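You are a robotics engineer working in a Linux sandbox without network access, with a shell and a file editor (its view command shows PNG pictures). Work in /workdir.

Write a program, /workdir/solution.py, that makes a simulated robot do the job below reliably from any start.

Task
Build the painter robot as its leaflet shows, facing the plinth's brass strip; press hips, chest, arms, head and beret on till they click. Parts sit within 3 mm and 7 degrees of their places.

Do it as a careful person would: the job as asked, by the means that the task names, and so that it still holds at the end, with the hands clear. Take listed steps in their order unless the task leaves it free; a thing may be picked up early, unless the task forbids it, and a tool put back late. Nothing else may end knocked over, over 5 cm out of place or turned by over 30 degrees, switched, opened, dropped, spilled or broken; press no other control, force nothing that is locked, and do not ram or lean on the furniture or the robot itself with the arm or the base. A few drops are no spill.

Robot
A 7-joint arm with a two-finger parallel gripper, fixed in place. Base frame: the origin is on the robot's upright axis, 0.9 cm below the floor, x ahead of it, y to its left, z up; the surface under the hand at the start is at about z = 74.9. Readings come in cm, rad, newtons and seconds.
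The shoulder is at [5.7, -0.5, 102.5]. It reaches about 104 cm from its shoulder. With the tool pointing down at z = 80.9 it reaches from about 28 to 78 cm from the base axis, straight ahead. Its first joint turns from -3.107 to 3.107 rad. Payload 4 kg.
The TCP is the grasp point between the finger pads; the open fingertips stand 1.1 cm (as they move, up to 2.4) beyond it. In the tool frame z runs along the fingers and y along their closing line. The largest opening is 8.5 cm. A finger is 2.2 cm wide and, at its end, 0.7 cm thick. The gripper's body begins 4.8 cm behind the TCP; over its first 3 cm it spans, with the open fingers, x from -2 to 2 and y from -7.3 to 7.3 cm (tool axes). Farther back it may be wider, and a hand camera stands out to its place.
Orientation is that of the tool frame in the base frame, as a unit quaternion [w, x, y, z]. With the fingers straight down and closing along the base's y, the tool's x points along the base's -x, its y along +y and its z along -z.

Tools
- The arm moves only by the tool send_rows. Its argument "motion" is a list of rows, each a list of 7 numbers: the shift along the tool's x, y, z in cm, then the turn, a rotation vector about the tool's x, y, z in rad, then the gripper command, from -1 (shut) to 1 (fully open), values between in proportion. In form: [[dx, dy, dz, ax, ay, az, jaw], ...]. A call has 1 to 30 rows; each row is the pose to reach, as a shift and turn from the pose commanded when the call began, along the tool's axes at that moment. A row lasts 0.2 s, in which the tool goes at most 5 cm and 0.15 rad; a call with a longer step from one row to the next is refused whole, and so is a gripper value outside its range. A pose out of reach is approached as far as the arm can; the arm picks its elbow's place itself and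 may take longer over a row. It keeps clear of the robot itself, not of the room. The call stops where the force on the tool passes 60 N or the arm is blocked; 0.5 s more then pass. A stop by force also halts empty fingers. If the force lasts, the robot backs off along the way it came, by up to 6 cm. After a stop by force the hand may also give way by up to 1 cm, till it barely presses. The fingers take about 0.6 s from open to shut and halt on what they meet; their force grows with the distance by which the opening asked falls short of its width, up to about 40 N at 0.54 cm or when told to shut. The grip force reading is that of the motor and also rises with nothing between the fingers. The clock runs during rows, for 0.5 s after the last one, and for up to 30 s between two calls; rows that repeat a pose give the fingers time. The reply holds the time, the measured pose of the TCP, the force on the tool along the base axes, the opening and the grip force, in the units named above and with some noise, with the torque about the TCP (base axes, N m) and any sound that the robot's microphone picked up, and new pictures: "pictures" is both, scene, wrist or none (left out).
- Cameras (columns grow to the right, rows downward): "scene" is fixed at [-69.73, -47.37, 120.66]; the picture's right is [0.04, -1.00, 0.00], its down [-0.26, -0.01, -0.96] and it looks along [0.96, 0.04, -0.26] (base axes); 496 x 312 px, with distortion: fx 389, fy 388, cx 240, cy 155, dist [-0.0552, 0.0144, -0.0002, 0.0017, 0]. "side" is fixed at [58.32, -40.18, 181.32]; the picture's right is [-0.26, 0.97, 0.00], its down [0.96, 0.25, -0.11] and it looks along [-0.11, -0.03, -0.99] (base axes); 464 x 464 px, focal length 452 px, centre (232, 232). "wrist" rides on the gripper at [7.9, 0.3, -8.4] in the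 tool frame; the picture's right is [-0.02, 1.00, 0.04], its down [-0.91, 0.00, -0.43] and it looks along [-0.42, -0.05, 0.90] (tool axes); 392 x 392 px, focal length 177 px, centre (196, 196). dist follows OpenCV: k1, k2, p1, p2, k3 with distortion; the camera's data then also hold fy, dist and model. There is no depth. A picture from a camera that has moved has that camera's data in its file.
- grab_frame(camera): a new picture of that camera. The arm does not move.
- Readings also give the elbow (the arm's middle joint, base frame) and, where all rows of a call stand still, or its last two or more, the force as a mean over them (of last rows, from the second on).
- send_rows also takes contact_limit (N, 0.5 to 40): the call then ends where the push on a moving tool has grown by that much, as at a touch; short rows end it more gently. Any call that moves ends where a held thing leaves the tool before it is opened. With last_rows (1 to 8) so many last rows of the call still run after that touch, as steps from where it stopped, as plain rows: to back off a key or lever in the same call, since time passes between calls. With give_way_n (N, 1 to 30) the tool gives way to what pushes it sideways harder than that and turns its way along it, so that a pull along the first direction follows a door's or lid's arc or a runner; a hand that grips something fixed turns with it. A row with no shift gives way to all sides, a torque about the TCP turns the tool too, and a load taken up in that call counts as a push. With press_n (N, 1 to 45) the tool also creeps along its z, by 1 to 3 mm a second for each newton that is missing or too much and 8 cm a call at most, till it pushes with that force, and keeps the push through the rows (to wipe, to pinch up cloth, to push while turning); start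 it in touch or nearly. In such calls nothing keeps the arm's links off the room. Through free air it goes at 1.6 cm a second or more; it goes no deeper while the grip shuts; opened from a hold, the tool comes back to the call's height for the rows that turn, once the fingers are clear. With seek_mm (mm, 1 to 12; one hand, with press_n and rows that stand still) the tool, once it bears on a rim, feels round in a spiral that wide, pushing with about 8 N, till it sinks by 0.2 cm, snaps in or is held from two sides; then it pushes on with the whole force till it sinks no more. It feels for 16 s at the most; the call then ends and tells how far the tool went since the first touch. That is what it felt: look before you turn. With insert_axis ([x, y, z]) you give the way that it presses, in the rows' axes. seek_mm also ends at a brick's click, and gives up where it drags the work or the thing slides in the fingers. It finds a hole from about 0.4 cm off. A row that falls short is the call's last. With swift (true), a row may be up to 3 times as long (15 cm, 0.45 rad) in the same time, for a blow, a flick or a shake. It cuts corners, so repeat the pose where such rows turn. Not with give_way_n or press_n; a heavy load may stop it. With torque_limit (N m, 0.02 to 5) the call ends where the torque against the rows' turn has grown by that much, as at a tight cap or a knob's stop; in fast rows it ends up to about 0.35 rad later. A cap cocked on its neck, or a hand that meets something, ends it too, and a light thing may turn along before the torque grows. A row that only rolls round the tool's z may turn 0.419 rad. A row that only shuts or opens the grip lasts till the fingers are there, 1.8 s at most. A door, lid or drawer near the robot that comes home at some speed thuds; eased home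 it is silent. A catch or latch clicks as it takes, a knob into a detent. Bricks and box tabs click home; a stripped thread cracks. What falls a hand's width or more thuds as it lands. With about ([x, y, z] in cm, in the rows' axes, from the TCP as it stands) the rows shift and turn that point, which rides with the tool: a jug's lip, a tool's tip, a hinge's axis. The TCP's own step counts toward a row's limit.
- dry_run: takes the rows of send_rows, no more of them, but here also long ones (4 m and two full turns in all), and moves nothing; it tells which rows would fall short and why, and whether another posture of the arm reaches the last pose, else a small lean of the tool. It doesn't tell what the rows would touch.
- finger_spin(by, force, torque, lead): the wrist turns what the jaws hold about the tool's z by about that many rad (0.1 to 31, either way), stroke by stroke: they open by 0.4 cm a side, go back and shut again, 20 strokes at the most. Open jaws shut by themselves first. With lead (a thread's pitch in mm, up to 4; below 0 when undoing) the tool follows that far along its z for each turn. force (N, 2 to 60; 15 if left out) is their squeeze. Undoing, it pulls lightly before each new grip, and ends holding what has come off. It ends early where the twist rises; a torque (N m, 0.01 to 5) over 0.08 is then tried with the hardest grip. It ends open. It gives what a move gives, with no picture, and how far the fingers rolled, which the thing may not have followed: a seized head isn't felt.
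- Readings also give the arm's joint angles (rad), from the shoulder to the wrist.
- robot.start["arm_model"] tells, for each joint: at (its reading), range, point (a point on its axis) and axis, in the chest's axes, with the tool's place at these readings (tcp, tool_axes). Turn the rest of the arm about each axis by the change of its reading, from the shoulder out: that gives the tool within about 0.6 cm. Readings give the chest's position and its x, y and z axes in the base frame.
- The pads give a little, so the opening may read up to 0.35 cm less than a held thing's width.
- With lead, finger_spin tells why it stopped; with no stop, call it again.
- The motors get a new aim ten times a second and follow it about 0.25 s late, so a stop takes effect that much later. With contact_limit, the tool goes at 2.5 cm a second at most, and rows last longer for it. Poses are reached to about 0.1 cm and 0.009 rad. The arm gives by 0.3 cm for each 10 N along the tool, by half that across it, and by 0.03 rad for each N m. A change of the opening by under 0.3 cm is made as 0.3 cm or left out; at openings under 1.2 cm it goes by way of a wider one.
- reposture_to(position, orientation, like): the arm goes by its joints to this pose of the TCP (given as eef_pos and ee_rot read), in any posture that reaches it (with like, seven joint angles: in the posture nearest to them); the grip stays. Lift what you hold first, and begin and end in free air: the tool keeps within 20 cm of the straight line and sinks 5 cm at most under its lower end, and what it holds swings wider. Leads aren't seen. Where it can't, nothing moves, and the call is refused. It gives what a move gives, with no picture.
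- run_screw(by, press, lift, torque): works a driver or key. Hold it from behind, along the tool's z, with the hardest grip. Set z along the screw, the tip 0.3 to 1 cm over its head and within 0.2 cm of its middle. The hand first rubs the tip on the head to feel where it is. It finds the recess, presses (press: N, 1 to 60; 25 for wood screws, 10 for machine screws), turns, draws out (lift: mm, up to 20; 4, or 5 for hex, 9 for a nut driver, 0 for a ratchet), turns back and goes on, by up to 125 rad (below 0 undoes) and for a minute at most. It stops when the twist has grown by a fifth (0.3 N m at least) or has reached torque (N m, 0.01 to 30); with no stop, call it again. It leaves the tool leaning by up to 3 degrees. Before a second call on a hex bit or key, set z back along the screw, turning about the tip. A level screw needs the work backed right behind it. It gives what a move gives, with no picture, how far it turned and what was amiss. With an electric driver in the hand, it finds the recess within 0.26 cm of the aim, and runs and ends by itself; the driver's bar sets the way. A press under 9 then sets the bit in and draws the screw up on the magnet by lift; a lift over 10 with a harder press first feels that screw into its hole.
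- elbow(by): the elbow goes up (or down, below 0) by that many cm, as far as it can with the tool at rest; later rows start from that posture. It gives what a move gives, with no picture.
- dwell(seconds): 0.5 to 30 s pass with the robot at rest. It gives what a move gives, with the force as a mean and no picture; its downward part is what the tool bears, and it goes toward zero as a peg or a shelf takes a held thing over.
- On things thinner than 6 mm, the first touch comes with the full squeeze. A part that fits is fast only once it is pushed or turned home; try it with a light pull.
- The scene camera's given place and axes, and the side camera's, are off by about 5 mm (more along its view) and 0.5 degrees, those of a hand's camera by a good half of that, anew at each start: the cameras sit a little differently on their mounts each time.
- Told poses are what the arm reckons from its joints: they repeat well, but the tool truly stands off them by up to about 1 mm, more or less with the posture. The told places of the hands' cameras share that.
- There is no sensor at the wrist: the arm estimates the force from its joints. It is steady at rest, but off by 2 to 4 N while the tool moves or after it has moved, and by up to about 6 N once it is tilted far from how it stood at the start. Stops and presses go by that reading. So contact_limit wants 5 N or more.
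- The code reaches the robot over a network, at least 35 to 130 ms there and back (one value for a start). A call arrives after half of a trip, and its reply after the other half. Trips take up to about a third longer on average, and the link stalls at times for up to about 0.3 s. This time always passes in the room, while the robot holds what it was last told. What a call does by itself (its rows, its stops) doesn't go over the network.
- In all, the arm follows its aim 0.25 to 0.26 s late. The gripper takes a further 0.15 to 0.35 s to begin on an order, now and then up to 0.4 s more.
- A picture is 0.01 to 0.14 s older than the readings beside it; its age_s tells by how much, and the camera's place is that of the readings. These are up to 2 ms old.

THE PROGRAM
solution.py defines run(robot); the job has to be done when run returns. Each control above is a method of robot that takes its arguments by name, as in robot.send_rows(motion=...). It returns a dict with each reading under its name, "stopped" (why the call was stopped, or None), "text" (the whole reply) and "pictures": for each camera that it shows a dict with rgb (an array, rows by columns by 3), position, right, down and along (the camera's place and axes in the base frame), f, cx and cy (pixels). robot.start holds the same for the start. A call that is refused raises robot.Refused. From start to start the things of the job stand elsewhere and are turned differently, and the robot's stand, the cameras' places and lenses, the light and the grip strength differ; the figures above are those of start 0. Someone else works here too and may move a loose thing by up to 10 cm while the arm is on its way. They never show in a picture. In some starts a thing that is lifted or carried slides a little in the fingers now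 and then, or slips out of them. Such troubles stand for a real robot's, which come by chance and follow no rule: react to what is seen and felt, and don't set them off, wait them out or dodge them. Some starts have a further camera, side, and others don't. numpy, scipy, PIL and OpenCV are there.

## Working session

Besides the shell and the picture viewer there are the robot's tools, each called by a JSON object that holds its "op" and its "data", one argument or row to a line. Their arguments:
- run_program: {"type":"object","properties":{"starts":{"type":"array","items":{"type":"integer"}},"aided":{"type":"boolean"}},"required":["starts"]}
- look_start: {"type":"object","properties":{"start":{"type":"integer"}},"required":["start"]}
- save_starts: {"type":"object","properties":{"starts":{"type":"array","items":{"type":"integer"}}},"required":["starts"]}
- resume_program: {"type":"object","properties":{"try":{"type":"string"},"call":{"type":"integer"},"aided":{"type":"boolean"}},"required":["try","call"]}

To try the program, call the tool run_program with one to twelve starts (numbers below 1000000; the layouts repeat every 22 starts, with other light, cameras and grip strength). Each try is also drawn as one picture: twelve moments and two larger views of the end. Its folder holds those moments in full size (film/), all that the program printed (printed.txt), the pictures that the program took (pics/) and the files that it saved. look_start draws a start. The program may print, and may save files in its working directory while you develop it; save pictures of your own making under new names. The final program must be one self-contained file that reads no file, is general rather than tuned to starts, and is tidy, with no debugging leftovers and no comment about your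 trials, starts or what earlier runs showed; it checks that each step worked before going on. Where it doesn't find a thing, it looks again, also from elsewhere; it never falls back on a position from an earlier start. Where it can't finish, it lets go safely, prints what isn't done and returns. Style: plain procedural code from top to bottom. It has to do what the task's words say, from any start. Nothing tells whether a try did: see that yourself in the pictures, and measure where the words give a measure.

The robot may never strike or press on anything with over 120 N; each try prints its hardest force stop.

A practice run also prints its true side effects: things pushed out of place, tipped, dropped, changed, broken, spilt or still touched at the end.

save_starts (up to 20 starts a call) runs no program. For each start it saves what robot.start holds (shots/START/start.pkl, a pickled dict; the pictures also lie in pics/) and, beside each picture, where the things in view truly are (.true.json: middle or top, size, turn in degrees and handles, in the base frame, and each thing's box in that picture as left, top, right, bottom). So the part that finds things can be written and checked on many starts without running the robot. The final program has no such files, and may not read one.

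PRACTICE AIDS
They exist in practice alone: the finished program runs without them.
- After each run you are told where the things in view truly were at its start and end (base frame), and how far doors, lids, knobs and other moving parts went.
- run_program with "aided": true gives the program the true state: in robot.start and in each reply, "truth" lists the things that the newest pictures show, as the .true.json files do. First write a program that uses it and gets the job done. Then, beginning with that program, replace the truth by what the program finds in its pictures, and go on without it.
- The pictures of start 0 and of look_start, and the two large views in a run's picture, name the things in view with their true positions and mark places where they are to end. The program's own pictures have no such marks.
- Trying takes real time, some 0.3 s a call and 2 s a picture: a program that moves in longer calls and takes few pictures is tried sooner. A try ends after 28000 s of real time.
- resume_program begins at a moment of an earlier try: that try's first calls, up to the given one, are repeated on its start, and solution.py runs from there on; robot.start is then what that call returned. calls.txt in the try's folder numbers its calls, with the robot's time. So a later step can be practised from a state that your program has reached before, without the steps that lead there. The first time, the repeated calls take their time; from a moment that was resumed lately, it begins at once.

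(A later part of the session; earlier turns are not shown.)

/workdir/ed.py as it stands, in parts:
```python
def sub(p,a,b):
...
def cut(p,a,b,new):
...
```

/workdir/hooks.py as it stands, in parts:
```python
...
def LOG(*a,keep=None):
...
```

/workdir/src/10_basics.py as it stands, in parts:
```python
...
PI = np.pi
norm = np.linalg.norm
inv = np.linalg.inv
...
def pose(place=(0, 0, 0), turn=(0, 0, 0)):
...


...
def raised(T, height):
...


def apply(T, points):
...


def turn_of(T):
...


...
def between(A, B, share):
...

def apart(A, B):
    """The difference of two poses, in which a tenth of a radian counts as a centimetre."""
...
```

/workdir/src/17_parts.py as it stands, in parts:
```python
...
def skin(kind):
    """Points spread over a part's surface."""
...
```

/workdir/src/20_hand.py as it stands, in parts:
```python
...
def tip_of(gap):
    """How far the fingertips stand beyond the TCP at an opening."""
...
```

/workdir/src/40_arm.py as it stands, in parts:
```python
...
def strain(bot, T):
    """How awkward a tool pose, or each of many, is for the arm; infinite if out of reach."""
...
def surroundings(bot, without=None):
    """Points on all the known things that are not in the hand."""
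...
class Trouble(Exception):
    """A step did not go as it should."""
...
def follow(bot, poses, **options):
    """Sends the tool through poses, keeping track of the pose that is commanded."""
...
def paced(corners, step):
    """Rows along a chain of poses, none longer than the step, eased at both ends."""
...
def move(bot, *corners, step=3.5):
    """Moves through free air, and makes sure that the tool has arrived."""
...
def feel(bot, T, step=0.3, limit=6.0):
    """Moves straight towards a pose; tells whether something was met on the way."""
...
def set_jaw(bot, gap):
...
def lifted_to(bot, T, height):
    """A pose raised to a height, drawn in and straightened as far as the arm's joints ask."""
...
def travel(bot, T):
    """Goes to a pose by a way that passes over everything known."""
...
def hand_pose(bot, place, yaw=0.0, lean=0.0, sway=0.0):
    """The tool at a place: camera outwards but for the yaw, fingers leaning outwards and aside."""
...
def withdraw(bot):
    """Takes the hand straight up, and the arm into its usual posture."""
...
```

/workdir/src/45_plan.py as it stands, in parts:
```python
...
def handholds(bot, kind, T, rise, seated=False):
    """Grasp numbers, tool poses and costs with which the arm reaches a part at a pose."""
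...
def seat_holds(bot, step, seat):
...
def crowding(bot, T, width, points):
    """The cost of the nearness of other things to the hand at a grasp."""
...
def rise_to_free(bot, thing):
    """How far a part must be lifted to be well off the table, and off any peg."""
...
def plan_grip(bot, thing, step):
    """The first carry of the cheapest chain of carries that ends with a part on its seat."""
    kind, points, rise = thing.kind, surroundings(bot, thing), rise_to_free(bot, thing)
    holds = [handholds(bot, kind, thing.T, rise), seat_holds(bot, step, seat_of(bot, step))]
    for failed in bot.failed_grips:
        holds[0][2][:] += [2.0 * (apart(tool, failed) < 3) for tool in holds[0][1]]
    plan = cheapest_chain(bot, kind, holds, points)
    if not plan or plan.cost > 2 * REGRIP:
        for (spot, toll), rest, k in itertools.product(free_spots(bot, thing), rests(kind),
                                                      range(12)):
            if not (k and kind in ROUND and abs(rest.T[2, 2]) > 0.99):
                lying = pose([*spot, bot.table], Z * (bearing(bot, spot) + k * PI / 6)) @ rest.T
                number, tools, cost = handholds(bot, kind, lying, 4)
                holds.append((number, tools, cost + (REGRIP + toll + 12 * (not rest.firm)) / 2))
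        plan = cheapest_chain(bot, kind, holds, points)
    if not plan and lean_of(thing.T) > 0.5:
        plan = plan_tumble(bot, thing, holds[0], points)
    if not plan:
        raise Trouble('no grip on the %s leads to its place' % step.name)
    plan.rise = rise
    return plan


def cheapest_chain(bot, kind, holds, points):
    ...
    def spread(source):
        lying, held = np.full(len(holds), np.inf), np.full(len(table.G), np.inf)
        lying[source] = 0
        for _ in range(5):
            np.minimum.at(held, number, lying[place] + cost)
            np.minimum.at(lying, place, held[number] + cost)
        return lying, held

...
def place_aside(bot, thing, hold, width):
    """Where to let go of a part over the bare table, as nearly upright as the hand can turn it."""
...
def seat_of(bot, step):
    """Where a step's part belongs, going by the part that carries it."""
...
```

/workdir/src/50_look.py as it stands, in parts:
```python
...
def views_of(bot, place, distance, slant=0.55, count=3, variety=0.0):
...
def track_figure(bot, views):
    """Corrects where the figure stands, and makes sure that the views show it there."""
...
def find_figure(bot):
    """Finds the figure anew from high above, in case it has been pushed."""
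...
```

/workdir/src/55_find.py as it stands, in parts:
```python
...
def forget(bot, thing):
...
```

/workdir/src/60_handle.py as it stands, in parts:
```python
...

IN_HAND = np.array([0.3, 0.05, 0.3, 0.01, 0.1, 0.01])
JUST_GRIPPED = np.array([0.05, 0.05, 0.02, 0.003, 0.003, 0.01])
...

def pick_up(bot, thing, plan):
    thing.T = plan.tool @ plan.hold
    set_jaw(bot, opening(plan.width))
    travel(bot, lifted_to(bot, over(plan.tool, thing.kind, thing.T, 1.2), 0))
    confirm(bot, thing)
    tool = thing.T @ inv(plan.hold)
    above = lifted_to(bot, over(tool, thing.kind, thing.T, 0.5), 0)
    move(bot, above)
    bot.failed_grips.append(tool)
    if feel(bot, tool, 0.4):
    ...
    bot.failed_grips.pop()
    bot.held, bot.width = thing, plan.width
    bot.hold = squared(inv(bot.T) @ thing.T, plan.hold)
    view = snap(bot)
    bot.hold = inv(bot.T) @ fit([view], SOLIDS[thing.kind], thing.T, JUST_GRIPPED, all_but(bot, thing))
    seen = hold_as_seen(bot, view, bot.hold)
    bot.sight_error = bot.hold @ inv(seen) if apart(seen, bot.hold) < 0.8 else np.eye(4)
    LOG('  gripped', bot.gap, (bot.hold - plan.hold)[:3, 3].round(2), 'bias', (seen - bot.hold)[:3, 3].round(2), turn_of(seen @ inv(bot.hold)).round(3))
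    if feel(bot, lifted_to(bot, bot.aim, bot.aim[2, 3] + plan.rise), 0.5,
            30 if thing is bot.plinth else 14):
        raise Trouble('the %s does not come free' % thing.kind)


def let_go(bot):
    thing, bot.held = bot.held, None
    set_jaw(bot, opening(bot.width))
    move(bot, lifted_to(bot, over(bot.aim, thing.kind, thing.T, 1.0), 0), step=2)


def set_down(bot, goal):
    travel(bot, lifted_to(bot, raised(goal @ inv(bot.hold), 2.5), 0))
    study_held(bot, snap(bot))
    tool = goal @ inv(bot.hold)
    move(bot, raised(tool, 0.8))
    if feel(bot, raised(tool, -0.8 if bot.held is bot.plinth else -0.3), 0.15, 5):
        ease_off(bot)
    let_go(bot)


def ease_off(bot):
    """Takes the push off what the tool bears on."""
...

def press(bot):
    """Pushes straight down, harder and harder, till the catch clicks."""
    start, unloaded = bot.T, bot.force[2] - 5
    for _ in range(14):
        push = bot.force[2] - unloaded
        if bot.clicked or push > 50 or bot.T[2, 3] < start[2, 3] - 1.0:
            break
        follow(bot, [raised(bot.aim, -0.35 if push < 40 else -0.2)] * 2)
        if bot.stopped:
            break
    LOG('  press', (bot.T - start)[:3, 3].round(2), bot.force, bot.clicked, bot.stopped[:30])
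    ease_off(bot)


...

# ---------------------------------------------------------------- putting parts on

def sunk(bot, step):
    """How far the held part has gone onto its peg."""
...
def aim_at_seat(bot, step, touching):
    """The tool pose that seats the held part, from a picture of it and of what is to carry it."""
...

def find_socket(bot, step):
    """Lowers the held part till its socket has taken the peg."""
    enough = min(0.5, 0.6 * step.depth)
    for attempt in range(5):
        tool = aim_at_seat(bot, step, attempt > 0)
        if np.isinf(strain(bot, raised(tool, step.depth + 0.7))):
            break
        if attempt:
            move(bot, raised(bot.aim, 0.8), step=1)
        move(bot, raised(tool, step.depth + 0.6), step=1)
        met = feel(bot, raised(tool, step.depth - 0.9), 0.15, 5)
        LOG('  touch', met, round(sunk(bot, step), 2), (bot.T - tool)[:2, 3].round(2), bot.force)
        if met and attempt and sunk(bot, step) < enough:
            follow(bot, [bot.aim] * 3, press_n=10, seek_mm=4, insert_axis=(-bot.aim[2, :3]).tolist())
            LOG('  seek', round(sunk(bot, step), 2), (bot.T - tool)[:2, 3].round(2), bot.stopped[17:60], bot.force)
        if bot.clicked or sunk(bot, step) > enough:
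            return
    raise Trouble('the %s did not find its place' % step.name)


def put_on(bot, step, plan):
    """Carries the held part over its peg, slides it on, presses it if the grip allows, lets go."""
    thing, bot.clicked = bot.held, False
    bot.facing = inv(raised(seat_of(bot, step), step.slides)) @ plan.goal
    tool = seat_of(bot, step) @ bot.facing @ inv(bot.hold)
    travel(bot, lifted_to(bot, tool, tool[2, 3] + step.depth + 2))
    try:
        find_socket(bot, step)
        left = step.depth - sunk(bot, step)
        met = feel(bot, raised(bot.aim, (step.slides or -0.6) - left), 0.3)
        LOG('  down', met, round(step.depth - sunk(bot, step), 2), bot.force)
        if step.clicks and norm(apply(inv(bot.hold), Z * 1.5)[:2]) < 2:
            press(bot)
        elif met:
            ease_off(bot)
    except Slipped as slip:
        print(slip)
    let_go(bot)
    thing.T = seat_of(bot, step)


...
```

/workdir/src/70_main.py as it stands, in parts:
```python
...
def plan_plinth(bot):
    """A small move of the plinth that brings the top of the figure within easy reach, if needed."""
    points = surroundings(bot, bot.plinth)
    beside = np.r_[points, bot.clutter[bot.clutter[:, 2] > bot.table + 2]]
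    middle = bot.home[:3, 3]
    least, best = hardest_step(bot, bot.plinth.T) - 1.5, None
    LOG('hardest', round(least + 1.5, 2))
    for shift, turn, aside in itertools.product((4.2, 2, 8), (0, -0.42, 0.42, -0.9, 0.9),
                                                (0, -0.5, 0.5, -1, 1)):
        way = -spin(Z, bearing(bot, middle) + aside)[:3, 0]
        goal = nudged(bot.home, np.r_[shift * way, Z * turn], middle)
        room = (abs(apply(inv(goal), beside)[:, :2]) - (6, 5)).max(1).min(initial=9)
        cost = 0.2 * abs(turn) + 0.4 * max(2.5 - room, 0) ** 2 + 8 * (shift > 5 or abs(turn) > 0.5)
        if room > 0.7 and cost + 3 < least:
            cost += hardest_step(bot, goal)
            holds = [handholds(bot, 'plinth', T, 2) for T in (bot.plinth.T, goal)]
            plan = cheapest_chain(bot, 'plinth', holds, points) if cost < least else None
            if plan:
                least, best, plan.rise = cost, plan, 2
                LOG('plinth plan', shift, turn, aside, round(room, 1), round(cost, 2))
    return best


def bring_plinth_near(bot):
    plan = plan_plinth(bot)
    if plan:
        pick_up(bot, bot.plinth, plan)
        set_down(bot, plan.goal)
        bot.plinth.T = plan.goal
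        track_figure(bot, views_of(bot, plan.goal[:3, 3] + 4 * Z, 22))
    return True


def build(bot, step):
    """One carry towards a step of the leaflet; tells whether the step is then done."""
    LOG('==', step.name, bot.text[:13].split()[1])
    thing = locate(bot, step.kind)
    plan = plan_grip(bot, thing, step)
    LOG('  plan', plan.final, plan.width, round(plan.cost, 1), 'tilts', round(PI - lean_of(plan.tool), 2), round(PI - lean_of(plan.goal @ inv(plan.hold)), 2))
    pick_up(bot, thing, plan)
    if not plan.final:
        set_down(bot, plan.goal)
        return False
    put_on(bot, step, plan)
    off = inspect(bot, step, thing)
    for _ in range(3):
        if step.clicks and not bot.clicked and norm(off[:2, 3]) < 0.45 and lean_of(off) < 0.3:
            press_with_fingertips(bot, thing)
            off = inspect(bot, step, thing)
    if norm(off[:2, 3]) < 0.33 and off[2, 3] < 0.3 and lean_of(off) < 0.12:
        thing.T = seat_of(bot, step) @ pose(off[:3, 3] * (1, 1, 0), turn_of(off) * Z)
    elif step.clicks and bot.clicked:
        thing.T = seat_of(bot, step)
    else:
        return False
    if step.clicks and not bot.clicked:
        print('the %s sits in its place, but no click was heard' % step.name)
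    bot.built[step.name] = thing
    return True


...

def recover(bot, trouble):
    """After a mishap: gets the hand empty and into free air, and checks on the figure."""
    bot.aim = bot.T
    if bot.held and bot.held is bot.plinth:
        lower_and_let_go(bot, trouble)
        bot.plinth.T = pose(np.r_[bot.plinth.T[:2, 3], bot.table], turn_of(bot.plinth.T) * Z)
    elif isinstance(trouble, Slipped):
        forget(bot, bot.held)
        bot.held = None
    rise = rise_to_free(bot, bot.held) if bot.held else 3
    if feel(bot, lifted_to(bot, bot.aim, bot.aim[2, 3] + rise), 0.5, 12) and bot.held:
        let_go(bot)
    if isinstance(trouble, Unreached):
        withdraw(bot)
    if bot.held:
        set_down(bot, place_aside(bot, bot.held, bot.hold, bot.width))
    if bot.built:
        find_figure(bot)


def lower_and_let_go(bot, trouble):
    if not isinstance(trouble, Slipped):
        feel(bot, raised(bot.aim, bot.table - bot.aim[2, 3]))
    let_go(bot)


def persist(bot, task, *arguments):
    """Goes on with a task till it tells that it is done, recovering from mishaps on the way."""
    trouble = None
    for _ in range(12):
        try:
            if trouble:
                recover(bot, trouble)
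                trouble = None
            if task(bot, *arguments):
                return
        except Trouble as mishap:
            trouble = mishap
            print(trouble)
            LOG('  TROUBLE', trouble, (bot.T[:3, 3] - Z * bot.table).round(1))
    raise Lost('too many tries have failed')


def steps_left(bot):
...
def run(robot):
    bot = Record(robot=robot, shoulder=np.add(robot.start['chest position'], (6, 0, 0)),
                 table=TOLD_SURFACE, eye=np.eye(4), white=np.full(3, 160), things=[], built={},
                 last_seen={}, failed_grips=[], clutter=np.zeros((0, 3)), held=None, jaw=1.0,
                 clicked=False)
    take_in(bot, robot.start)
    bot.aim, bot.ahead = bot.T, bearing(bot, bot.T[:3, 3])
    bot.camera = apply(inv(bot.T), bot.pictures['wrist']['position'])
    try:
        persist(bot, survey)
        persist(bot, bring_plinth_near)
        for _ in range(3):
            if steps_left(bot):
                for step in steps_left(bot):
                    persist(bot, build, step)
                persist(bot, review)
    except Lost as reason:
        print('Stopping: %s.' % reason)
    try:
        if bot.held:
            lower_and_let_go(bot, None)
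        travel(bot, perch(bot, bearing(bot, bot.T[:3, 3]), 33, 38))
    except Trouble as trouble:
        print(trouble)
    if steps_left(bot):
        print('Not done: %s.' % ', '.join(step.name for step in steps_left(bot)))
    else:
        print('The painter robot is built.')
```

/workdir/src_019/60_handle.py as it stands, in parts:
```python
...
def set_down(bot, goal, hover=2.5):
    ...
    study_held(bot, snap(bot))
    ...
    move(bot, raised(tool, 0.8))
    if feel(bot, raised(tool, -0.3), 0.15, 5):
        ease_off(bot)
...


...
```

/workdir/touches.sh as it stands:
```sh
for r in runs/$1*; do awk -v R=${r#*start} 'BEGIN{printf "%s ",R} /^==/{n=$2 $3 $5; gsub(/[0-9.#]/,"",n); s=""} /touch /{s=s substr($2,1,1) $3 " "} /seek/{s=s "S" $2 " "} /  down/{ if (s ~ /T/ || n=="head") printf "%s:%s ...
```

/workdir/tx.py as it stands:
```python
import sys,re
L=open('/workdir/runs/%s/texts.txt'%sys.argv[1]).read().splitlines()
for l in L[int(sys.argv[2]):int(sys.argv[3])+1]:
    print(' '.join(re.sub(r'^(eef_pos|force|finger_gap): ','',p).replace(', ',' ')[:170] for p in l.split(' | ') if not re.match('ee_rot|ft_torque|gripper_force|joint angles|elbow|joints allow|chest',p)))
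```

{"op": "resume_program", "data": {
  "try": "020_start54",
  "call": 464
}}

```text
start 54: the program ran to its end; ended at 902 s after 39 calls; force stops 0; side effects: mq head is still touched; picture: runs/022_start54/film.png
truly, at the start (base frame, cm): maquette plinth middle [28.8, -60.6, 79.2], turned -1.0 degrees; robot boot middle [44.5, -61.8, 75.2], turned -49.0 degrees; robot leg middle [40.9, -39.9, 76.3], turned 103.0 degrees; robot boot middle [28.4, -40.4, 75.2], turned 111.0 degrees; robot leg middle [6.5, -58.6, 76.3], turned 70.0 degrees; ribbed waist ring middle [12.2, -62.6, 74.8], turned -84.0 degrees; robot collar middle [4.4, -76.9, 74.5], turned 54.0 degrees; tiny paint pot middle [12.5, -57.7, 75.2], turned 163.0 degrees; tiny paintbrush middle [9.8, -44.2, 77.8], turned 143.0 degrees; robot hip block middle [41.8, -53.5, 75.8], turned 29.0 degrees; robot chest middle [53.6, -64.6, 76.1], turned 93.0 degrees; robot arm with a fist middle [50.2, -40.7, 75.0], turned -75.0 degrees; robot arm with a flat hand middle [17.1, -66.9, 75.0], turned 7.0 degrees; robot head middle [49.6, -46.8, 76.4], turned -159.0 degrees; robot beret middle [19.8, -40.9, 75.1], turned 160.0 degrees; brush stand middle [8.9, -46.6, 75.0], turned 23.0 degrees
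truly, at the end (base frame, cm): maquette plinth middle [28.8, -60.6, 79.2], turned -1.0 degrees; robot boot middle [26.9, -61.3, 77.4], turned 0.0 degrees; robot leg middle [27.0, -60.4, 80.9], turned 145.0 degrees; robot boot middle [30.7, -61.4, 77.4], turned -1.0 degrees; robot leg middle [30.7, -60.4, 80.9], turned 163.0 degrees; ribbed waist ring middle [28.9, -60.4, 86.4], turned -39.0 degrees; robot collar middle [28.8, -60.3, 92.9], turned 172.0 degrees; tiny paint pot middle [12.5, -57.7, 75.2], turned 163.0 degrees; tiny paintbrush middle [9.8, -44.2, 77.8], turned 143.0 degrees; robot hip block middle [28.9, -60.4, 85.8], turned -1.0 degrees; robot chest middle [28.9, -60.4, 90.9], turned -1.0 degrees; robot arm with a fist middle [24.5, -63.0, 91.4], turned -1.0 degrees; robot arm with a flat hand middle [33.1, -63.4, 91.4], turned -1.0 degrees; robot head middle [28.8, -60.4, 96.3], turned -1.0 degrees; robot beret middle [19.8, -40.9, 75.1], turned 160.0 degrees; leaflet middle [33.0, -86.1, 87.3], turned -171.0 degrees
0.35 0.35 -0.26 -0.26/ 4 -0.26/10 -0.26/13 -0.26/18 -0.26/22
0.2 -0.1 -0.10 -0.09/ 3 -0.09/ 9 -0.09/12 -0.09/18
-0.15 0.1 -0.03 -0.03/ 4  0.02/ 8  0.17/11  0.44/12
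0 0 -0.03 -0.01/ 5 -0.01/10  0.40/ 9  0.40/14
0 0.07 -0.05  0.00/ 4  0.11/ 7  0.42/ 8  0.43/12  0.46/16  0.50/20  0.54/23
```

```bash
cd /workdir && export OMP_NUM_THREADS=1 && cp -r src src_020 && cat > e.py <<'E'
from ed import *
cut('60_handle.py',"def press(bot)","# ---------------------------------------------------------------- putting",'''def press(bot, force, depth):
    """Pushes straight down, harder and harder, till a click, or up to a force or a depth."""
    start, unloaded = bot.T, bot.force[2]
    for _ in range(22):
        follow(bot, [raised(bot.aim, -0.3)] * 2)
        if (bot.clicked or bot.stopped or bot.force[2] - unloaded > force
                or start[2, 3] - bot.T[2, 3] > depth):
            break
    LOG('  press', force, (bot.T - start)[:3, 3].round(2), bot.force, bot.clicked, bot.stopped[:30])
    ease_off(bot)


def press_with_fingertips(bot, thing):
    """Presses a part home with the lowest edge of the shut fingertips, right over its socket."""
    own = skin(thing.kind)
    top = apply(thing.T, Z * own[norm(own[:, :2], axis=1) < 0.7, 2].max())
    points = surroundings(bot, thing)
    least, tool = np.inf, None
    for lean, yaw in itertools.product((0, 0.1, 0.17, 0.25, 0.35, 0.5), np.arange(24) * PI / 12):
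        T = hand_pose(bot, top, yaw, lean)
        T = T @ pose(np.r_[np.clip(T[2, :2] / 0.04, -1, 1) * (1.05, 0.65), -tip_of(0.0)])
        cost = (strain(bot, raised(T, 2)) + 3 * lean + crowding(bot, T, 0.0, points)
                + sum(apart(T, failed) < 5 for failed in bot.failed_grips))
        if cost < least:
            least, tool = cost, T
    if tool is None:
        raise Trouble('the fingertips cannot reach the ' + thing.kind)
    set_jaw(bot, 0)
    travel(bot, raised(tool, 1.5))
    if feel(bot, raised(tool, -1.8), 0.2):
        press(bot, CLICK_FORCE, 1.3)
    if not bot.clicked:
        bot.failed_grips.append(tool)
    move(bot, raised(bot.aim, 2))


''')
sub('60_handle.py',"IN_HAND = ","CLICK_FORCE = 49\nIN_HAND = ")
cut('60_handle.py',"def find_socket","def put_on",'''def held_over_socket(bot):
    return norm(apply(inv(bot.hold), Z * 1.5)[:2]) < 2


def find_socket(bot, step):
    """Lowers the held part till its socket has taken the peg."""
    enough = min(0.55, 0.6 * step.depth)
    for attempt in range(5):
        tool = aim_at_seat(bot, step, attempt > 0)
        if np.isinf(strain(bot, raised(tool, step.depth + 0.6))):
            break
        if attempt:
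            move(bot, raised(bot.aim, 0.8), step=1)
        move(bot, raised(tool, step.depth + 0.6), step=1)
        feel(bot, raised(tool, step.depth - 0.9), 0.15, 5)
        LOG('  touch', bool(bot.stopped), round(sunk(bot, step), 2), (bot.T - tool)[:2, 3].round(2), bot.force)
        if 0.05 < sunk(bot, step) < enough:
            press(bot, 13 if held_over_socket(bot) else 7, enough + 0.15 - sunk(bot, step))
        if attempt and sunk(bot, step) < enough and not bot.clicked:
            follow(bot, [bot.aim] * 3, press_n=10, seek_mm=min(1 + attempt, 4),
                   insert_axis=(-bot.aim[2, :3]).tolist())
            LOG('  seek', round(sunk(bot, step), 2), (bot.T - tool)[:2, 3].round(2), bot.stopped[17:60], bot.force)
        if bot.clicked or sunk(bot, step) > enough:
            return
    raise Trouble('the %s did not find its place' % step.name)


''')
sub('60_handle.py','''        if step.clicks and norm(apply(inv(bot.hold), Z * 1.5)[:2]) < 2:
            press(bot)
''','''        if step.clicks and not bot.clicked and held_over_socket(bot):
            press(bot, CLICK_FORCE, step.depth)
''')
sub('60_handle.py',"raised(tool, -0.8 if bot.held is bot.plinth else -0.3)","raised(tool, -0.3)")
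# gripping and lifting apart
sub('60_handle.py',"def pick_up(bot, thing, plan):\n",'def take_hold(bot, thing, plan):\n    """Grips a thing as planned, and notes how it sits in the fingers."""\n')
cut('60_handle.py',"    if feel(bot, lifted_to(bot, bot.aim, bot.aim[2, 3] + plan.rise)","def let_go",'''

def lift(bot):
    """Lifts the held part off the table or its peg, or lets go of it if it is caught."""
    if feel(bot, lifted_to(bot, bot.aim, bot.aim[2, 3] + rise_to_free(bot, bot.held)), 0.5, 14):
        let_go(bot)
        raise Trouble('the part does not come free')


''')
sub('45_plan.py','''    kind, points, rise = thing.kind, surroundings(bot, thing), rise_to_free(bot, thing)
    holds = [handholds(bot, kind, thing.T, rise), seat_holds(bot, step, seat_of(bot, step))]
''','''    kind, points = thing.kind, surroundings(bot, thing)
    holds = [handholds(bot, kind, thing.T, rise_to_free(bot, thing)),
             seat_holds(bot, step, seat_of(bot, step))]
''')
sub('45_plan.py',"    plan.rise = rise\n","")
sub('70_main.py',"    pick_up(bot, thing, plan)\n","    take_hold(bot, thing, plan)\n    lift(bot)\n")
sub('70_main.py',"least, best, plan.rise = cost, plan, 2","least, best = cost, plan")
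sub('70_main.py',"handholds(bot, 'plinth', T, 2)","handholds(bot, 'plinth', T, 1)")
sub('70_main.py',"        room = (abs(apply(inv(goal), beside)[:, :2]) - (6, 5)).max(1).min(initial=9)\n",
"        room = min((abs(apply(inv(T), beside)[:, :2]) - (6, 5)).max(1).min(initial=9)\n                   for T in (between(bot.plinth.T, goal, 0.5), goal))\n")
cut('70_main.py',"def bring_plinth_near","def build",'''def bring_plinth_near(bot):
    """Slides the plinth by its rods, if it stands too far out to build on."""
    plan = plan_plinth(bot)
    if plan:
        take_hold(bot, bot.plinth, plan)
        tool = plan.goal @ inv(bot.hold)
        follow(bot, paced([bot.aim, raised(bot.aim, 0.7), raised(tool, 0.7), tool], 0.25))
        let_go(bot)
        stand_level(bot)
        track_figure(bot, views_of(bot, plan.goal[:3, 3] + 4 * Z, 22))
    return True


def stand_level(bot):
    bot.plinth.T = pose(np.r_[bot.plinth.T[:2, 3], bot.table], turn_of(bot.plinth.T) * Z)


''')
cut('70_main.py',"def recover","def persist",'''def recover(bot, trouble):
    """After a mishap: gets the hand empty and into free air, and checks on the figure."""
    bot.aim = bot.T
    if bot.held and bot.held is bot.plinth:
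        let_go(bot)
    elif isinstance(trouble, Slipped):
        forget(bot, bot.held)
        bot.held = None
    if bot.held:
        lift(bot)
    else:
        feel(bot, lifted_to(bot, bot.aim, bot.aim[2, 3] + 3), 0.5, 12)
    if isinstance(trouble, Unreached):
        withdraw(bot)
    if bot.held:
        set_down(bot, place_aside(bot, bot.held, bot.hold, bot.width))
    if bot.built:
        stand_level(bot)
        find_figure(bot)


''')
sub('70_main.py',"            lower_and_let_go(bot, None)\n","            feel(bot, raised(bot.aim, bot.table - bot.aim[2, 3]))\n            let_go(bot)\n")
sub('70_main.py',"    for _ in range(3):\n        if step.clicks and not","    for _ in range(5):\n        if step.clicks and not")
sub('70_main.py',"        print('the %s sits in its place, but no click was heard' % step.name)\n","        bot.unclicked.append('the click of the ' + step.name)\n")
sub('70_main.py',"clicked=False)","clicked=False, unclicked=[])")
cut('70_main.py',"    if steps_left(bot):\n        print('Not",None,'''    undone = bot.unclicked + [step.name for step in steps_left(bot)]
    print('Not done: %s.' % ', '.join(undone) if undone else 'The painter robot is built.')
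''')
E
python e.py && python mk.py dev && python -c "import solution"; rm -f log.txt texts.txt
grep -h "  press" runs/020_*/log.txt | awk '{print $(NF-2)}' | tr -d ']' | sort -n | tail -8 | tr '\n' ' '; cat runs/020_*/log.txt | grep -c "  off"; grep -h "^end" runs/020_*/log.txt | head -3
```

```text
2021 lines
35.1 36.2 37.4 37.4 38.6 42.7 45.6 46.6 35
end real 1181 cpu 61 calls 669 [[0.064, 0.004], [0.114, 0.007]] #186
end real 1219 cpu 66 calls 687 [[0.067, 0.004], [0.112, 0.006]] #194
end real 1083 cpu 61 calls 597 [[0.067, 0.004], [0.11, 0.007]] #168
```

{"op": "run_program", "data": {
  "starts": [77,48,49,52,53,59,61,62,46,47]
}}

```text
start 77: the program ran to its end; ended at 1312 s after 688 calls; force stops 0; side effects: none; picture: runs/023_start77/film.png
truly, at the start (base frame, cm): maquette plinth middle [66.7, -39.4, 78.3], turned -37.0 degrees; robot boot middle [53.1, -21.2, 74.3], turned 1.0 degrees; robot leg middle [44.8, -36.6, 75.4], turned 102.0 degrees; robot boot middle [72.6, -28.1, 74.3], turned -178.0 degrees; robot leg middle [47.0, -17.1, 75.4], turned 38.0 degrees; ribbed waist ring middle [52.3, -55.1, 73.9], turned -131.0 degrees; robot collar middle [49.3, -50.9, 73.6], turned 41.0 degrees; tiny paint pot middle [76.2, -33.8, 74.3], turned 130.0 degrees; tiny paintbrush middle [63.1, -22.1, 77.3], turned -21.0 degrees; robot hip block middle [42.5, -48.7, 74.9], turned -83.0 degrees; robot chest middle [81.4, -21.4, 75.2], turned -153.0 degrees; robot arm with a fist middle [54.4, -33.6, 74.1], turned -54.0 degrees; robot arm with a flat hand middle [32.8, -39.2, 74.1], turned -112.0 degrees; robot head middle [55.8, -10.0, 75.5], turned -143.0 degrees; robot beret middle [45.9, -25.8, 74.2], turned 14.0 degrees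; brush stand middle [63.1, -22.1, 74.1], turned 33.0 degrees
truly, at the end (base frame, cm): maquette plinth middle [64.4, -39.5, 78.3], turned -60.0 degrees; robot boot middle [62.9, -38.2, 76.5], turned -61.0 degrees; robot leg middle [63.7, -37.8, 80.0], turned 86.0 degrees; robot boot middle [64.8, -41.5, 76.5], turned -60.0 degrees; robot leg middle [65.6, -41.0, 80.0], turned 85.0 degrees; ribbed waist ring middle [64.6, -39.4, 85.5], turned -24.0 degrees; robot collar middle [64.6, -39.4, 92.0], turned 27.0 degrees; tiny paint pot middle [61.7, -46.0, 91.5], turned 158.0 degrees; tiny paintbrush middle [57.8, -38.3, 93.5], turned -24.0 degrees; robot hip block middle [64.6, -39.4, 84.9], turned -60.0 degrees; robot chest middle [64.6, -39.4, 90.0], turned -61.0 degrees; robot arm with a fist middle [60.2, -36.9, 90.5], turned -61.0 degrees; robot arm with a flat hand middle [64.1, -44.6, 90.5], turned -61.0 degrees; robot head middle [64.6, -39.4, 94.9], turned -60.0 degrees; robot beret middle [64.6, -39.4, 97.6], turned -65.0 degrees
the hips has moved
The painter robot is built.

start 48: the program ran to its end; ended at 1192 s after 632 calls; force stops 0; side effects: none; picture: runs/023_start48/film.png
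truly, at the start (base frame, cm): maquette plinth middle [49.1, -23.9, 79.0], turned 37.0 degrees; robot boot middle [60.9, -33.1, 75.0], turned -81.0 degrees; robot leg middle [43.6, -39.9, 76.1], turned 63.0 degrees; robot boot middle [78.8, -2.7, 75.0], turned 21.0 degrees; robot leg middle [41.4, -56.3, 76.1], turned -116.0 degrees; ribbed waist ring middle [60.3, -14.4, 74.6], turned -134.0 degrees; robot collar middle [56.5, -42.1, 74.3], turned -134.0 degrees; tiny paint pot middle [49.1, -49.8, 75.0], turned -35.0 degrees; tiny paintbrush middle [72.5, -5.9, 78.0], turned -53.0 degrees; robot hip block middle [28.5, -33.9, 75.6], turned -180.0 degrees; robot chest middle [74.0, -20.7, 75.9], turned -159.0 degrees; robot arm with a fist middle [68.9, -12.4, 74.8], turned 114.0 degrees; robot arm with a flat hand middle [36.3, -32.6, 74.8], turned -128.0 degrees; robot head middle [35.7, -22.9, 76.2], turned -10.0 degrees; robot beret middle [48.8, -8.5, 74.9], turned 99.0 degrees; brush stand middle [72.5, -5.9, 74.8], turned 63.0 degrees
truly, at the end (base frame, cm): maquette plinth middle [49.1, -23.9, 79.0], turned 37.0 degrees; robot boot middle [51.1, -23.3, 77.2], turned 37.0 degrees; robot leg middle [50.5, -22.6, 80.7], turned 152.0 degrees; robot boot middle [48.0, -25.6, 77.2], turned 37.0 degrees; robot leg middle [47.5, -24.9, 80.7], turned 58.0 degrees; ribbed waist ring middle [49.1, -23.7, 86.2], turned -76.0 degrees; robot collar middle [49.0, -23.7, 92.7], turned -5.0 degrees; tiny paint pot middle [55.9, -25.5, 92.3], turned -43.0 degrees; tiny paintbrush middle [49.0, -30.6, 94.3], turned -111.0 degrees; robot hip block middle [49.0, -23.7, 85.6], turned 37.0 degrees; robot chest middle [49.0, -23.7, 90.7], turned 38.0 degrees; robot arm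 with a fist middle [47.3, -28.5, 91.3], turned 39.0 degrees; robot arm with a flat hand middle [54.2, -23.4, 91.3], turned 38.0 degrees; robot head middle [49.0, -23.7, 95.6], turned 38.0 degrees; robot beret middle [49.0, -23.7, 98.4], turned 145.0 degrees
the chest slipped from the fingers
the collar slipped from the fingers
The painter robot is built.

start 49: the program ran to its end; ended at 1420 s after 712 calls; force stops 0; side effects: none; picture: runs/023_start49/film.png
truly, at the start (base frame, cm): maquette plinth middle [22.8, -43.5, 78.5], turned -7.0 degrees; robot boot middle [24.3, -59.8, 74.5], turned -105.0 degrees; robot leg middle [-0.4, -59.0, 75.6], turned -142.0 degrees; robot boot middle [42.2, -63.3, 74.5], turned -126.0 degrees; robot leg middle [13.2, -47.2, 75.6], turned 76.0 degrees; ribbed waist ring middle [23.1, -54.3, 74.1], turned 65.0 degrees; robot collar middle [57.5, -54.1, 73.8], turned 148.0 degrees; tiny paint pot middle [9.5, -56.2, 74.5], turned -86.0 degrees; tiny paintbrush middle [44.5, -45.8, 77.5], turned 125.0 degrees; robot hip block middle [57.2, -29.7, 75.1], turned -173.0 degrees; robot chest middle [41.2, -35.1, 75.4], turned 31.0 degrees; robot arm with a fist middle [3.2, -35.7, 74.3], turned 128.0 degrees; robot arm with a flat hand middle [2.2, -44.5, 74.3], turned -45.0 degrees; robot head middle [-7.4, -51.0, 75.7], turned 141.0 degrees; robot beret middle [13.8, -35.0, 74.4], turned -180.0 degrees; brush stand middle [44.5, -45.8, 74.3], turned 38.0 degrees
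truly, at the end (base frame, cm): maquette plinth middle [22.8, -43.5, 78.5], turned -7.0 degrees; robot boot middle [24.6, -44.5, 76.7], turned -7.0 degrees; robot leg middle [21.0, -43.1, 80.2], turned -17.0 degrees; robot boot middle [20.8, -44.0, 76.7], turned -6.0 degrees; robot leg middle [24.7, -43.6, 80.2], turned 82.0 degrees; ribbed waist ring middle [22.8, -43.3, 85.7], turned 135.0 degrees; robot collar middle [22.9, -43.3, 92.2], turned -41.0 degrees; tiny paint pot middle [9.5, -56.2, 74.5], turned -86.0 degrees; tiny paintbrush middle [44.5, -45.8, 77.5], turned 125.0 degrees; robot hip block middle [22.8, -43.3, 85.1], turned -7.0 degrees; robot chest middle [22.8, -43.3, 90.2], turned -7.0 degrees; robot arm with a fist middle [18.2, -45.4, 90.7], turned -6.0 degrees; robot arm with a flat hand middle [26.7, -46.7, 90.7], turned -7.0 degrees; robot head middle [-7.4, -51.0, 75.7], turned 141.0 degrees; robot beret middle [13.8, -35.0, 74.4], turned -180.0 degrees
the arm did not reach a pose
Stopping: the head was not found.
Not done: head, beret, paint pot, brush.

start 52: the program ran to its end; ended at 1151 s after 617 calls; force stops 0; side effects: none; picture: runs/023_start52/film.png
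truly, at the start (base frame, cm): maquette plinth middle [51.8, -18.6, 79.3], turned -137.0 degrees; robot boot middle [79.8, -12.7, 75.3], turned -61.0 degrees; robot leg middle [32.8, -31.7, 76.4], turned -39.0 degrees; robot boot middle [51.8, -2.3, 75.3], turned -141.0 degrees; robot leg middle [24.5, -25.2, 76.4], turned -102.0 degrees; ribbed waist ring middle [47.9, -56.5, 74.9], turned -71.0 degrees; robot collar middle [38.3, -53.2, 74.6], turned -1.0 degrees; tiny paint pot middle [25.4, -33.4, 75.3], turned 139.0 degrees; tiny paintbrush middle [62.6, 2.3, 78.3], turned 135.0 degrees; robot hip block middle [39.2, -23.0, 75.9], turned -32.0 degrees; robot chest middle [64.7, -13.1, 76.2], turned 22.0 degrees; robot arm with a fist middle [53.7, -33.2, 75.1], turned 144.0 degrees; robot arm with a flat hand middle [43.0, -36.7, 75.1], turned 164.0 degrees; robot head middle [42.8, -8.5, 76.5], turned -17.0 degrees; robot beret middle [60.3, -5.4, 75.2], turned 55.0 degrees; leaflet middle [71.6, -41.8, 87.4], turned -137.0 degrees
truly, at the end (base frame, cm): maquette plinth middle [51.8, -18.6, 79.3], turned -137.0 degrees; robot boot middle [52.7, -16.8, 77.5], turned -136.0 degrees; robot leg middle [50.6, -20.1, 81.0], turned 53.0 degrees; robot boot middle [50.0, -19.4, 77.5], turned -137.0 degrees; robot leg middle [53.3, -17.4, 81.0], turned -13.0 degrees; ribbed waist ring middle [52.1, -18.7, 86.5], turned 112.0 degrees; robot collar middle [51.9, -18.8, 93.0], turned 13.0 degrees; tiny paint pot middle [44.9, -17.5, 92.5], turned -151.0 degrees; tiny paintbrush middle [51.5, -11.9, 94.5], turned 65.0 degrees; robot hip block middle [52.0, -18.8, 85.9], turned -137.0 degrees; robot chest middle [52.0, -18.8, 91.0], turned -138.0 degrees; robot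 arm with a fist middle [53.4, -13.9, 91.5], turned -138.0 degrees; robot arm with a flat hand middle [46.8, -19.5, 91.5], turned -138.0 degrees; robot head middle [52.0, -18.8, 95.9], turned -137.0 degrees; robot beret middle [52.0, -18.8, 98.6], turned 87.0 degrees
The painter robot is built.

start 53: the program ran to its end; ended at 2308 s after 1189 calls; force stops 1, the hardest at 60 N; side effects: none; picture: runs/023_start53/film.png
truly, at the start (base frame, cm): maquette plinth middle [61.3, -24.8, 79.5], turned -33.0 degrees; robot boot middle [48.4, -29.9, 75.5], turned 86.0 degrees; robot leg middle [31.5, -25.3, 76.6], turned -39.0 degrees; robot boot middle [53.2, -35.0, 75.5], turned -92.0 degrees; robot leg middle [52.9, -17.8, 76.6], turned 157.0 degrees; ribbed waist ring middle [49.1, -42.6, 75.1], turned -101.0 degrees; robot collar middle [67.2, 10.6, 74.8], turned -9.0 degrees; tiny paint pot middle [39.9, -25.8, 75.5], turned 115.0 degrees; tiny paintbrush middle [59.2, 5.4, 78.5], turned 75.0 degrees; robot hip block middle [56.3, -5.4, 76.1], turned 2.0 degrees; robot chest middle [72.2, -14.8, 76.4], turned -24.0 degrees; robot arm with a fist middle [73.6, -4.9, 75.3], turned 126.0 degrees; robot arm with a flat hand middle [44.4, -46.6, 75.3], turned 174.0 degrees; robot head middle [33.9, -35.6, 76.7], turned -75.0 degrees; robot beret middle [73.2, 5.8, 75.4], turned 63.0 degrees; brush stand middle [59.2, 5.4, 75.3], turned 75.0 degrees
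truly, at the end (base frame, cm): maquette plinth middle [61.3, -24.8, 79.5], turned -33.0 degrees; robot boot middle [62.5, -26.4, 77.7], turned -32.0 degrees; robot leg middle [59.8, -23.5, 81.2], turned -36.0 degrees; robot boot middle [59.3, -24.3, 77.7], turned -34.0 degrees; robot leg middle [63.0, -25.6, 81.2], turned 143.0 degrees; ribbed waist ring middle [61.4, -24.5, 86.7], turned -121.0 degrees; robot collar middle [67.2, 10.6, 74.8], turned -9.0 degrees; tiny paint pot middle [39.9, -25.8, 75.5], turned 115.0 degrees; tiny paintbrush middle [59.2, 5.4, 78.5], turned 75.0 degrees; robot hip block middle [61.4, -24.6, 86.1], turned -33.0 degrees; robot chest middle [61.4, -24.6, 91.2], turned -33.0 degrees; robot arm with a fist middle [56.3, -24.4, 91.7], turned -33.0 degrees; robot arm with a flat hand middle [63.4, -29.4, 91.7], turned -33.0 degrees; robot head middle [33.9, -35.6, 76.7], turned -75.0 degrees; robot beret middle [73.2, 5.8, 75.4], turned 63.0 degrees
the chest slipped from the fingers
the arm did not reach a pose
no grip on the collar leads to its place
the arm stopped in row 22: the force on the tool passed its limit at 60 N (the readings are from after the stop); the commanded pose is now the measured one
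the arm did not reach a pose
the arm did not reach a pose
the arm did not reach a pose
no grip on the collar leads to its place
no grip on the collar leads to its place
no grip on the collar leads to its place
the arm did not reach a pose
no grip on the collar leads to its place
no grip on the collar leads to its place
no grip on the collar leads to its place
Stopping: too many tries have failed.
Not done: collar, head, beret, paint pot, brush.

start 59: the program ran to its end; ended at 1958 s after 1074 calls; force stops 0; side effects: none; picture: runs/023_start59/film.png
truly, at the start (base frame, cm): maquette plinth middle [54.9, -5.8, 79.4], turned 94.0 degrees; robot boot middle [78.2, -4.9, 75.4], turned -48.0 degrees; robot leg middle [71.9, 8.1, 76.5], turned -95.0 degrees; robot boot middle [69.0, 0.5, 75.4], turned 118.0 degrees; robot leg middle [89.9, 0.8, 76.5], turned 19.0 degrees; ribbed waist ring middle [73.7, 14.2, 75.0], turned -88.0 degrees; robot collar middle [49.1, -28.8, 74.7], turned -43.0 degrees; tiny paint pot middle [48.5, -20.6, 75.4], turned -168.0 degrees; tiny paintbrush middle [63.3, 10.5, 78.4], turned 174.0 degrees; robot hip block middle [41.4, -27.6, 76.0], turned -6.0 degrees; robot chest middle [55.7, -19.3, 76.3], turned 111.0 degrees; robot arm with a fist middle [48.7, -44.8, 75.2], turned -58.0 degrees; robot arm with a flat hand middle [31.2, -39.4, 75.2], turned -109.0 degrees; robot head middle [34.5, -20.1, 76.6], turned 124.0 degrees; robot beret middle [64.0, -16.1, 75.3], turned -47.0 degrees; brush stand middle [63.3, 10.5, 75.2], turned 33.0 degrees
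truly, at the end (base frame, cm): maquette plinth middle [49.3, -34.6, 78.5], turned 128.0 degrees; robot boot middle [51.8, -35.1, 79.4], turned 128.0 degrees; robot leg middle [49.2, -37.2, 78.0], turned 2.0 degrees; robot boot middle [49.5, -32.1, 79.4], turned 128.0 degrees; robot leg middle [46.8, -34.1, 78.0], turned -106.0 degrees; ribbed waist ring middle [43.7, -39.0, 77.2], turned 73.0 degrees; robot collar middle [38.6, -43.0, 76.4], turned -51.0 degrees; tiny paint pot middle [52.4, -42.5, 75.4], turned 161.0 degrees; tiny paintbrush middle [63.3, 10.5, 78.4], turned 174.0 degrees; robot hip block middle [44.2, -38.6, 77.4], turned 128.0 degrees; robot chest middle [40.2, -41.8, 76.7], turned 128.0 degrees; robot arm with a fist middle [42.1, -45.7, 79.3], turned 128.0 degrees; robot arm with a flat hand middle [36.8, -38.9, 79.6], turned 128.0 degrees; robot head middle [36.2, -44.9, 76.3], turned 128.0 degrees; robot beret middle [54.9, -5.8, 75.3], turned 106.0 degrees
the leg slipped from the fingers
the plinth is not where it was
the arm did not reach a pose
the plinth is not where it was
the plinth is not where it was
the plinth is not where it was
the plinth is not where it was
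the plinth is not where it was
the plinth is not where it was
the plinth is not where it was
the plinth is not where it was
the plinth is not where it was
the plinth is not where it was
Stopping: too many tries have failed.
Not done: beret, paint pot, brush.

start 61: the program ran to its end; ended at 1088 s after 619 calls; force stops 0; side effects: none; picture: runs/023_start61/film.png
truly, at the start (base frame, cm): maquette plinth middle [29.8, -35.7, 79.4], turned 154.0 degrees; robot boot middle [73.3, -22.5, 75.3], turned -15.0 degrees; robot leg middle [57.4, -46.6, 76.4], turned -146.0 degrees; robot boot middle [63.4, -19.6, 75.3], turned 28.0 degrees; robot leg middle [67.3, -29.7, 76.4], turned -18.0 degrees; ribbed waist ring middle [55.0, -31.4, 74.9], turned -61.0 degrees; robot collar middle [77.3, -9.1, 74.6], turned 57.0 degrees; tiny paint pot middle [47.8, -29.2, 75.3], turned 52.0 degrees; tiny paintbrush middle [72.1, -3.4, 78.3], turned -95.0 degrees; robot hip block middle [79.7, 1.6, 75.9], turned 129.0 degrees; robot chest middle [58.3, -0.5, 76.2], turned -131.0 degrees; robot arm with a fist middle [47.7, -37.6, 75.1], turned 81.0 degrees; robot arm with a flat hand middle [49.4, -48.4, 75.1], turned 58.0 degrees; robot head middle [63.3, -10.0, 76.5], turned -180.0 degrees; robot beret middle [47.6, -17.4, 75.2], turned -43.0 degrees; mini lamp middle [29.8, -61.4, 76.3], turned -84.0 degrees
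truly, at the end (base frame, cm): maquette plinth middle [29.8, -35.7, 79.4], turned 154.0 degrees; robot boot middle [31.8, -35.9, 77.5], turned 154.0 degrees; robot leg middle [27.9, -35.1, 81.0], turned -130.0 degrees; robot boot middle [28.4, -34.2, 77.5], turned 154.0 degrees; robot leg middle [31.3, -36.7, 81.0], turned -86.0 degrees; ribbed waist ring middle [29.7, -35.9, 86.6], turned -58.0 degrees; robot collar middle [29.7, -35.9, 93.1], turned 43.0 degrees; tiny paint pot middle [28.4, -28.9, 92.6], turned -38.0 degrees; tiny paintbrush middle [35.9, -32.9, 94.6], turned -94.0 degrees; robot hip block middle [29.7, -35.9, 86.0], turned 154.0 degrees; robot chest middle [29.7, -35.9, 91.1], turned 154.0 degrees; robot arm with a fist middle [34.7, -35.4, 91.6], turned 154.0 degrees; robot arm with a flat hand middle [27.1, -31.3, 91.6], turned 154.0 degrees; robot head middle [29.7, -35.9, 96.0], turned 154.0 degrees; robot beret middle [29.7, -35.9, 98.7], turned -41.0 degrees
The painter robot is built.

start 62: the program ran to its end; ended at 978 s after 482 calls; force stops 0; side effects: none; picture: runs/023_start62/film.png
truly, at the start (base frame, cm): maquette plinth middle [46.0, -24.1, 78.6], turned -163.0 degrees; robot boot middle [25.0, -28.5, 74.6], turned 37.0 degrees; robot leg middle [15.5, -29.8, 75.7], turned -128.0 degrees; robot boot middle [64.7, -24.4, 74.6], turned -165.0 degrees; robot leg middle [26.1, -48.6, 75.7], turned -32.0 degrees; ribbed waist ring middle [70.7, -8.9, 74.2], turned -7.0 degrees; robot collar middle [37.0, -28.6, 73.9], turned 104.0 degrees; tiny paint pot middle [39.4, -39.4, 74.6], turned 71.0 degrees; tiny paintbrush middle [55.7, -3.2, 77.6], turned 149.0 degrees; robot hip block middle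 [77.4, -22.6, 75.2], turned 81.0 degrees; robot chest middle [40.8, -11.7, 75.5], turned 93.0 degrees; robot arm with a fist middle [19.5, -42.5, 74.4], turned 82.0 degrees; robot arm with a flat hand middle [39.5, -58.1, 74.4], turned 156.0 degrees; robot head middle [18.5, -34.0, 75.8], turned -166.0 degrees; robot beret middle [52.0, -32.5, 74.5], turned -18.0 degrees; brush stand middle [55.7, -3.2, 74.4], turned 26.0 degrees
truly, at the end (base frame, cm): maquette plinth middle [46.0, -24.1, 78.6], turned -163.0 degrees; robot boot middle [44.0, -24.0, 76.8], turned -163.0 degrees; robot leg middle [44.3, -25.0, 80.3], turned -66.0 degrees; robot boot middle [47.6, -22.9, 76.8], turned -162.0 degrees; robot leg middle [47.9, -23.8, 80.3], turned 121.0 degrees; ribbed waist ring middle [46.1, -24.4, 85.8], turned 180.0 degrees; robot collar middle [37.0, -28.6, 73.9], turned 104.0 degrees; tiny paint pot middle [39.4, -39.4, 74.6], turned 71.0 degrees; tiny paintbrush middle [55.7, -3.2, 77.6], turned 149.0 degrees; robot hip block middle [46.1, -24.4, 85.2], turned -163.0 degrees; robot chest middle [59.0, -15.0, 77.1], turned -16.0 degrees; robot arm with a fist middle [19.5, -42.5, 74.4], turned 82.0 degrees; robot arm with a flat hand middle [39.5, -58.1, 74.4], turned 156.0 degrees; robot head middle [18.5, -34.0, 75.8], turned -166.0 degrees; robot beret middle [52.0, -32.5, 74.5], turned -18.0 degrees; brush stand middle [55.7, -3.2, 74.4], turned 26.0 degrees
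the ring slipped from the fingers
the chest slipped from the fingers
the arm did not reach a pose
the arm did not reach a pose
the arm did not reach a pose
the arm did not reach a pose
the arm did not reach a pose
the arm did not reach a pose
the arm did not reach a pose
the arm did not reach a pose
the arm did not reach a pose
the arm did not reach a pose
Stopping: too many tries have failed.
Not done: chest, arm with the fist, arm with the flat hand, collar, head, beret, paint pot, brush.

start 46: the program ran to its end; ended at 1129 s after 608 calls; force stops 0; side effects: none; picture: runs/023_start46/film.png
truly, at the start (base frame, cm): maquette plinth middle [58.7, -26.1, 78.4], turned -141.0 degrees; robot boot middle [46.9, -16.1, 74.4], turned 1.0 degrees; robot leg middle [37.4, -17.3, 75.5], turned 83.0 degrees; robot boot middle [54.7, -12.5, 74.4], turned -166.0 degrees; robot leg middle [46.1, -8.2, 75.5], turned -100.0 degrees; ribbed waist ring middle [70.4, 9.5, 74.0], turned 70.0 degrees; robot collar middle [40.2, -30.5, 73.7], turned -92.0 degrees; tiny paint pot middle [31.3, -45.9, 74.4], turned -52.0 degrees; tiny paintbrush middle [66.7, -2.7, 77.0], turned 15.0 degrees; robot hip block middle [74.0, -8.2, 75.0], turned -44.0 degrees; robot chest middle [55.1, -2.8, 75.3], turned 180.0 degrees; robot arm with a fist middle [37.1, -37.7, 74.2], turned 53.0 degrees; robot arm with a flat hand middle [39.4, -52.2, 74.2], turned 44.0 degrees; robot head middle [26.8, -35.5, 75.6], turned -33.0 degrees; robot beret middle [49.2, -48.1, 74.3], turned -88.0 degrees; brush stand middle [66.1, 0.1, 74.2], turned 66.0 degrees
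truly, at the end (base frame, cm): maquette plinth middle [58.7, -26.1, 78.4], turned -141.0 degrees; robot boot middle [59.8, -24.4, 76.6], turned -143.0 degrees; robot leg middle [60.3, -25.1, 80.1], turned 150.0 degrees; robot boot middle [56.8, -26.8, 76.6], turned -142.0 degrees; robot leg middle [57.4, -27.5, 80.1], turned -45.0 degrees; ribbed waist ring middle [58.9, -26.3, 85.7], turned 77.0 degrees; robot collar middle [58.8, -26.4, 92.2], turned -6.0 degrees; tiny paint pot middle [51.9, -24.6, 91.7], turned -127.0 degrees; tiny paintbrush middle [58.8, -19.4, 93.7], turned -42.0 degrees; robot hip block middle [58.9, -26.3, 85.1], turned -141.0 degrees; robot chest middle [58.9, -26.3, 90.2], turned -141.0 degrees; robot arm with a fist middle [60.6, -21.5, 90.7], turned -141.0 degrees; robot arm with a flat hand middle [53.7, -26.7, 90.7], turned -141.0 degrees; robot head middle [58.9, -26.3, 95.1], turned -142.0 degrees; robot beret middle [58.9, -26.3, 97.8], turned -7.0 degrees
The painter robot is built.

start 47: the program ran to its end; ended at 59 s after 57 calls; force stops 0; side effects: none; picture: runs/023_start47/film.png
truly, at the start (base frame, cm): maquette plinth middle [60.5, 12.2, 78.7], turned -21.0 degrees; robot boot middle [64.7, 0.2, 74.7], turned -129.0 degrees; robot leg middle [46.7, 20.1, 75.8], turned -46.0 degrees; robot boot middle [75.1, 5.4, 74.7], turned 79.0 degrees; robot leg middle [52.4, -5.0, 75.8], turned 17.0 degrees; ribbed waist ring middle [26.4, 31.1, 74.3], turned 69.0 degrees; robot collar middle [62.2, -6.2, 74.0], turned -137.0 degrees; tiny paint pot middle [47.2, 40.2, 74.7], turned 60.0 degrees; tiny paintbrush middle [39.3, 21.2, 77.7], turned -111.0 degrees; robot hip block middle [55.5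, 42.4, 75.3], turned -11.0 degrees; robot chest middle [66.6, 22.9, 75.6], turned 129.0 degrees; robot arm with a fist middle [47.9, 1.3, 74.5], turned -13.0 degrees; robot arm with a flat hand middle [70.2, -9.6, 74.5], turned 109.0 degrees; robot head middle [76.2, 15.7, 75.9], turned 110.0 degrees; robot beret middle [84.4, -2.0, 74.6], turned 44.0 degrees; brush stand middle [39.3, 21.2, 74.5], turned 131.0 degrees
truly, at the end (base frame, cm): maquette plinth middle [60.5, 12.2, 78.7], turned -21.0 degrees; robot boot middle [64.7, 0.2, 74.7], turned -129.0 degrees; robot leg middle [46.7, 20.1, 75.8], turned -46.0 degrees; robot boot middle [75.1, 5.4, 74.7], turned 79.0 degrees; robot leg middle [52.4, -5.0, 75.8], turned 17.0 degrees; ribbed waist ring middle [26.4, 31.1, 74.3], turned 69.0 degrees; robot collar middle [62.2, -6.2, 74.0], turned -137.0 degrees; tiny paint pot middle [47.2, 40.2, 74.7], turned 60.0 degrees; tiny paintbrush middle [39.3, 21.2, 77.7], turned -111.0 degrees; robot hip block middle [55.5, 42.4, 75.3], turned -11.0 degrees; robot chest middle [66.6, 22.9, 75.6], turned 129.0 degrees; robot arm with a fist middle [47.9, 1.3, 74.5], turned -13.0 degrees; robot arm with a flat hand middle [70.2, -9.6, 74.5], turned 109.0 degrees; robot head middle [76.2, 15.7, 75.9], turned 110.0 degrees; robot beret middle [84.4, -2.0, 74.6], turned 44.0 degrees
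the arm did not reach a pose
a move was refused: it found no way there; nothing moved
a move was refused: it found no way there; nothing moved
a move was refused: it found no way there; nothing moved
a move was refused: it found no way there; nothing moved
a move was refused: it found no way there; nothing moved
a move was refused: it found no way there; nothing moved
a move was refused: it found no way there; nothing moved
a move was refused: it found no way there; nothing moved
a move was refused: it found no way there; nothing moved
a move was refused: it found no way there; nothing moved
a move was refused: it found no way there; nothing moved
Stopping: too many tries have failed.
the arm did not reach a pose
Not done: right boot, left boot, right leg, left leg, hips, waist ring, chest, arm with the fist, arm with the flat hand, collar, head, beret, paint pot, brush.
```

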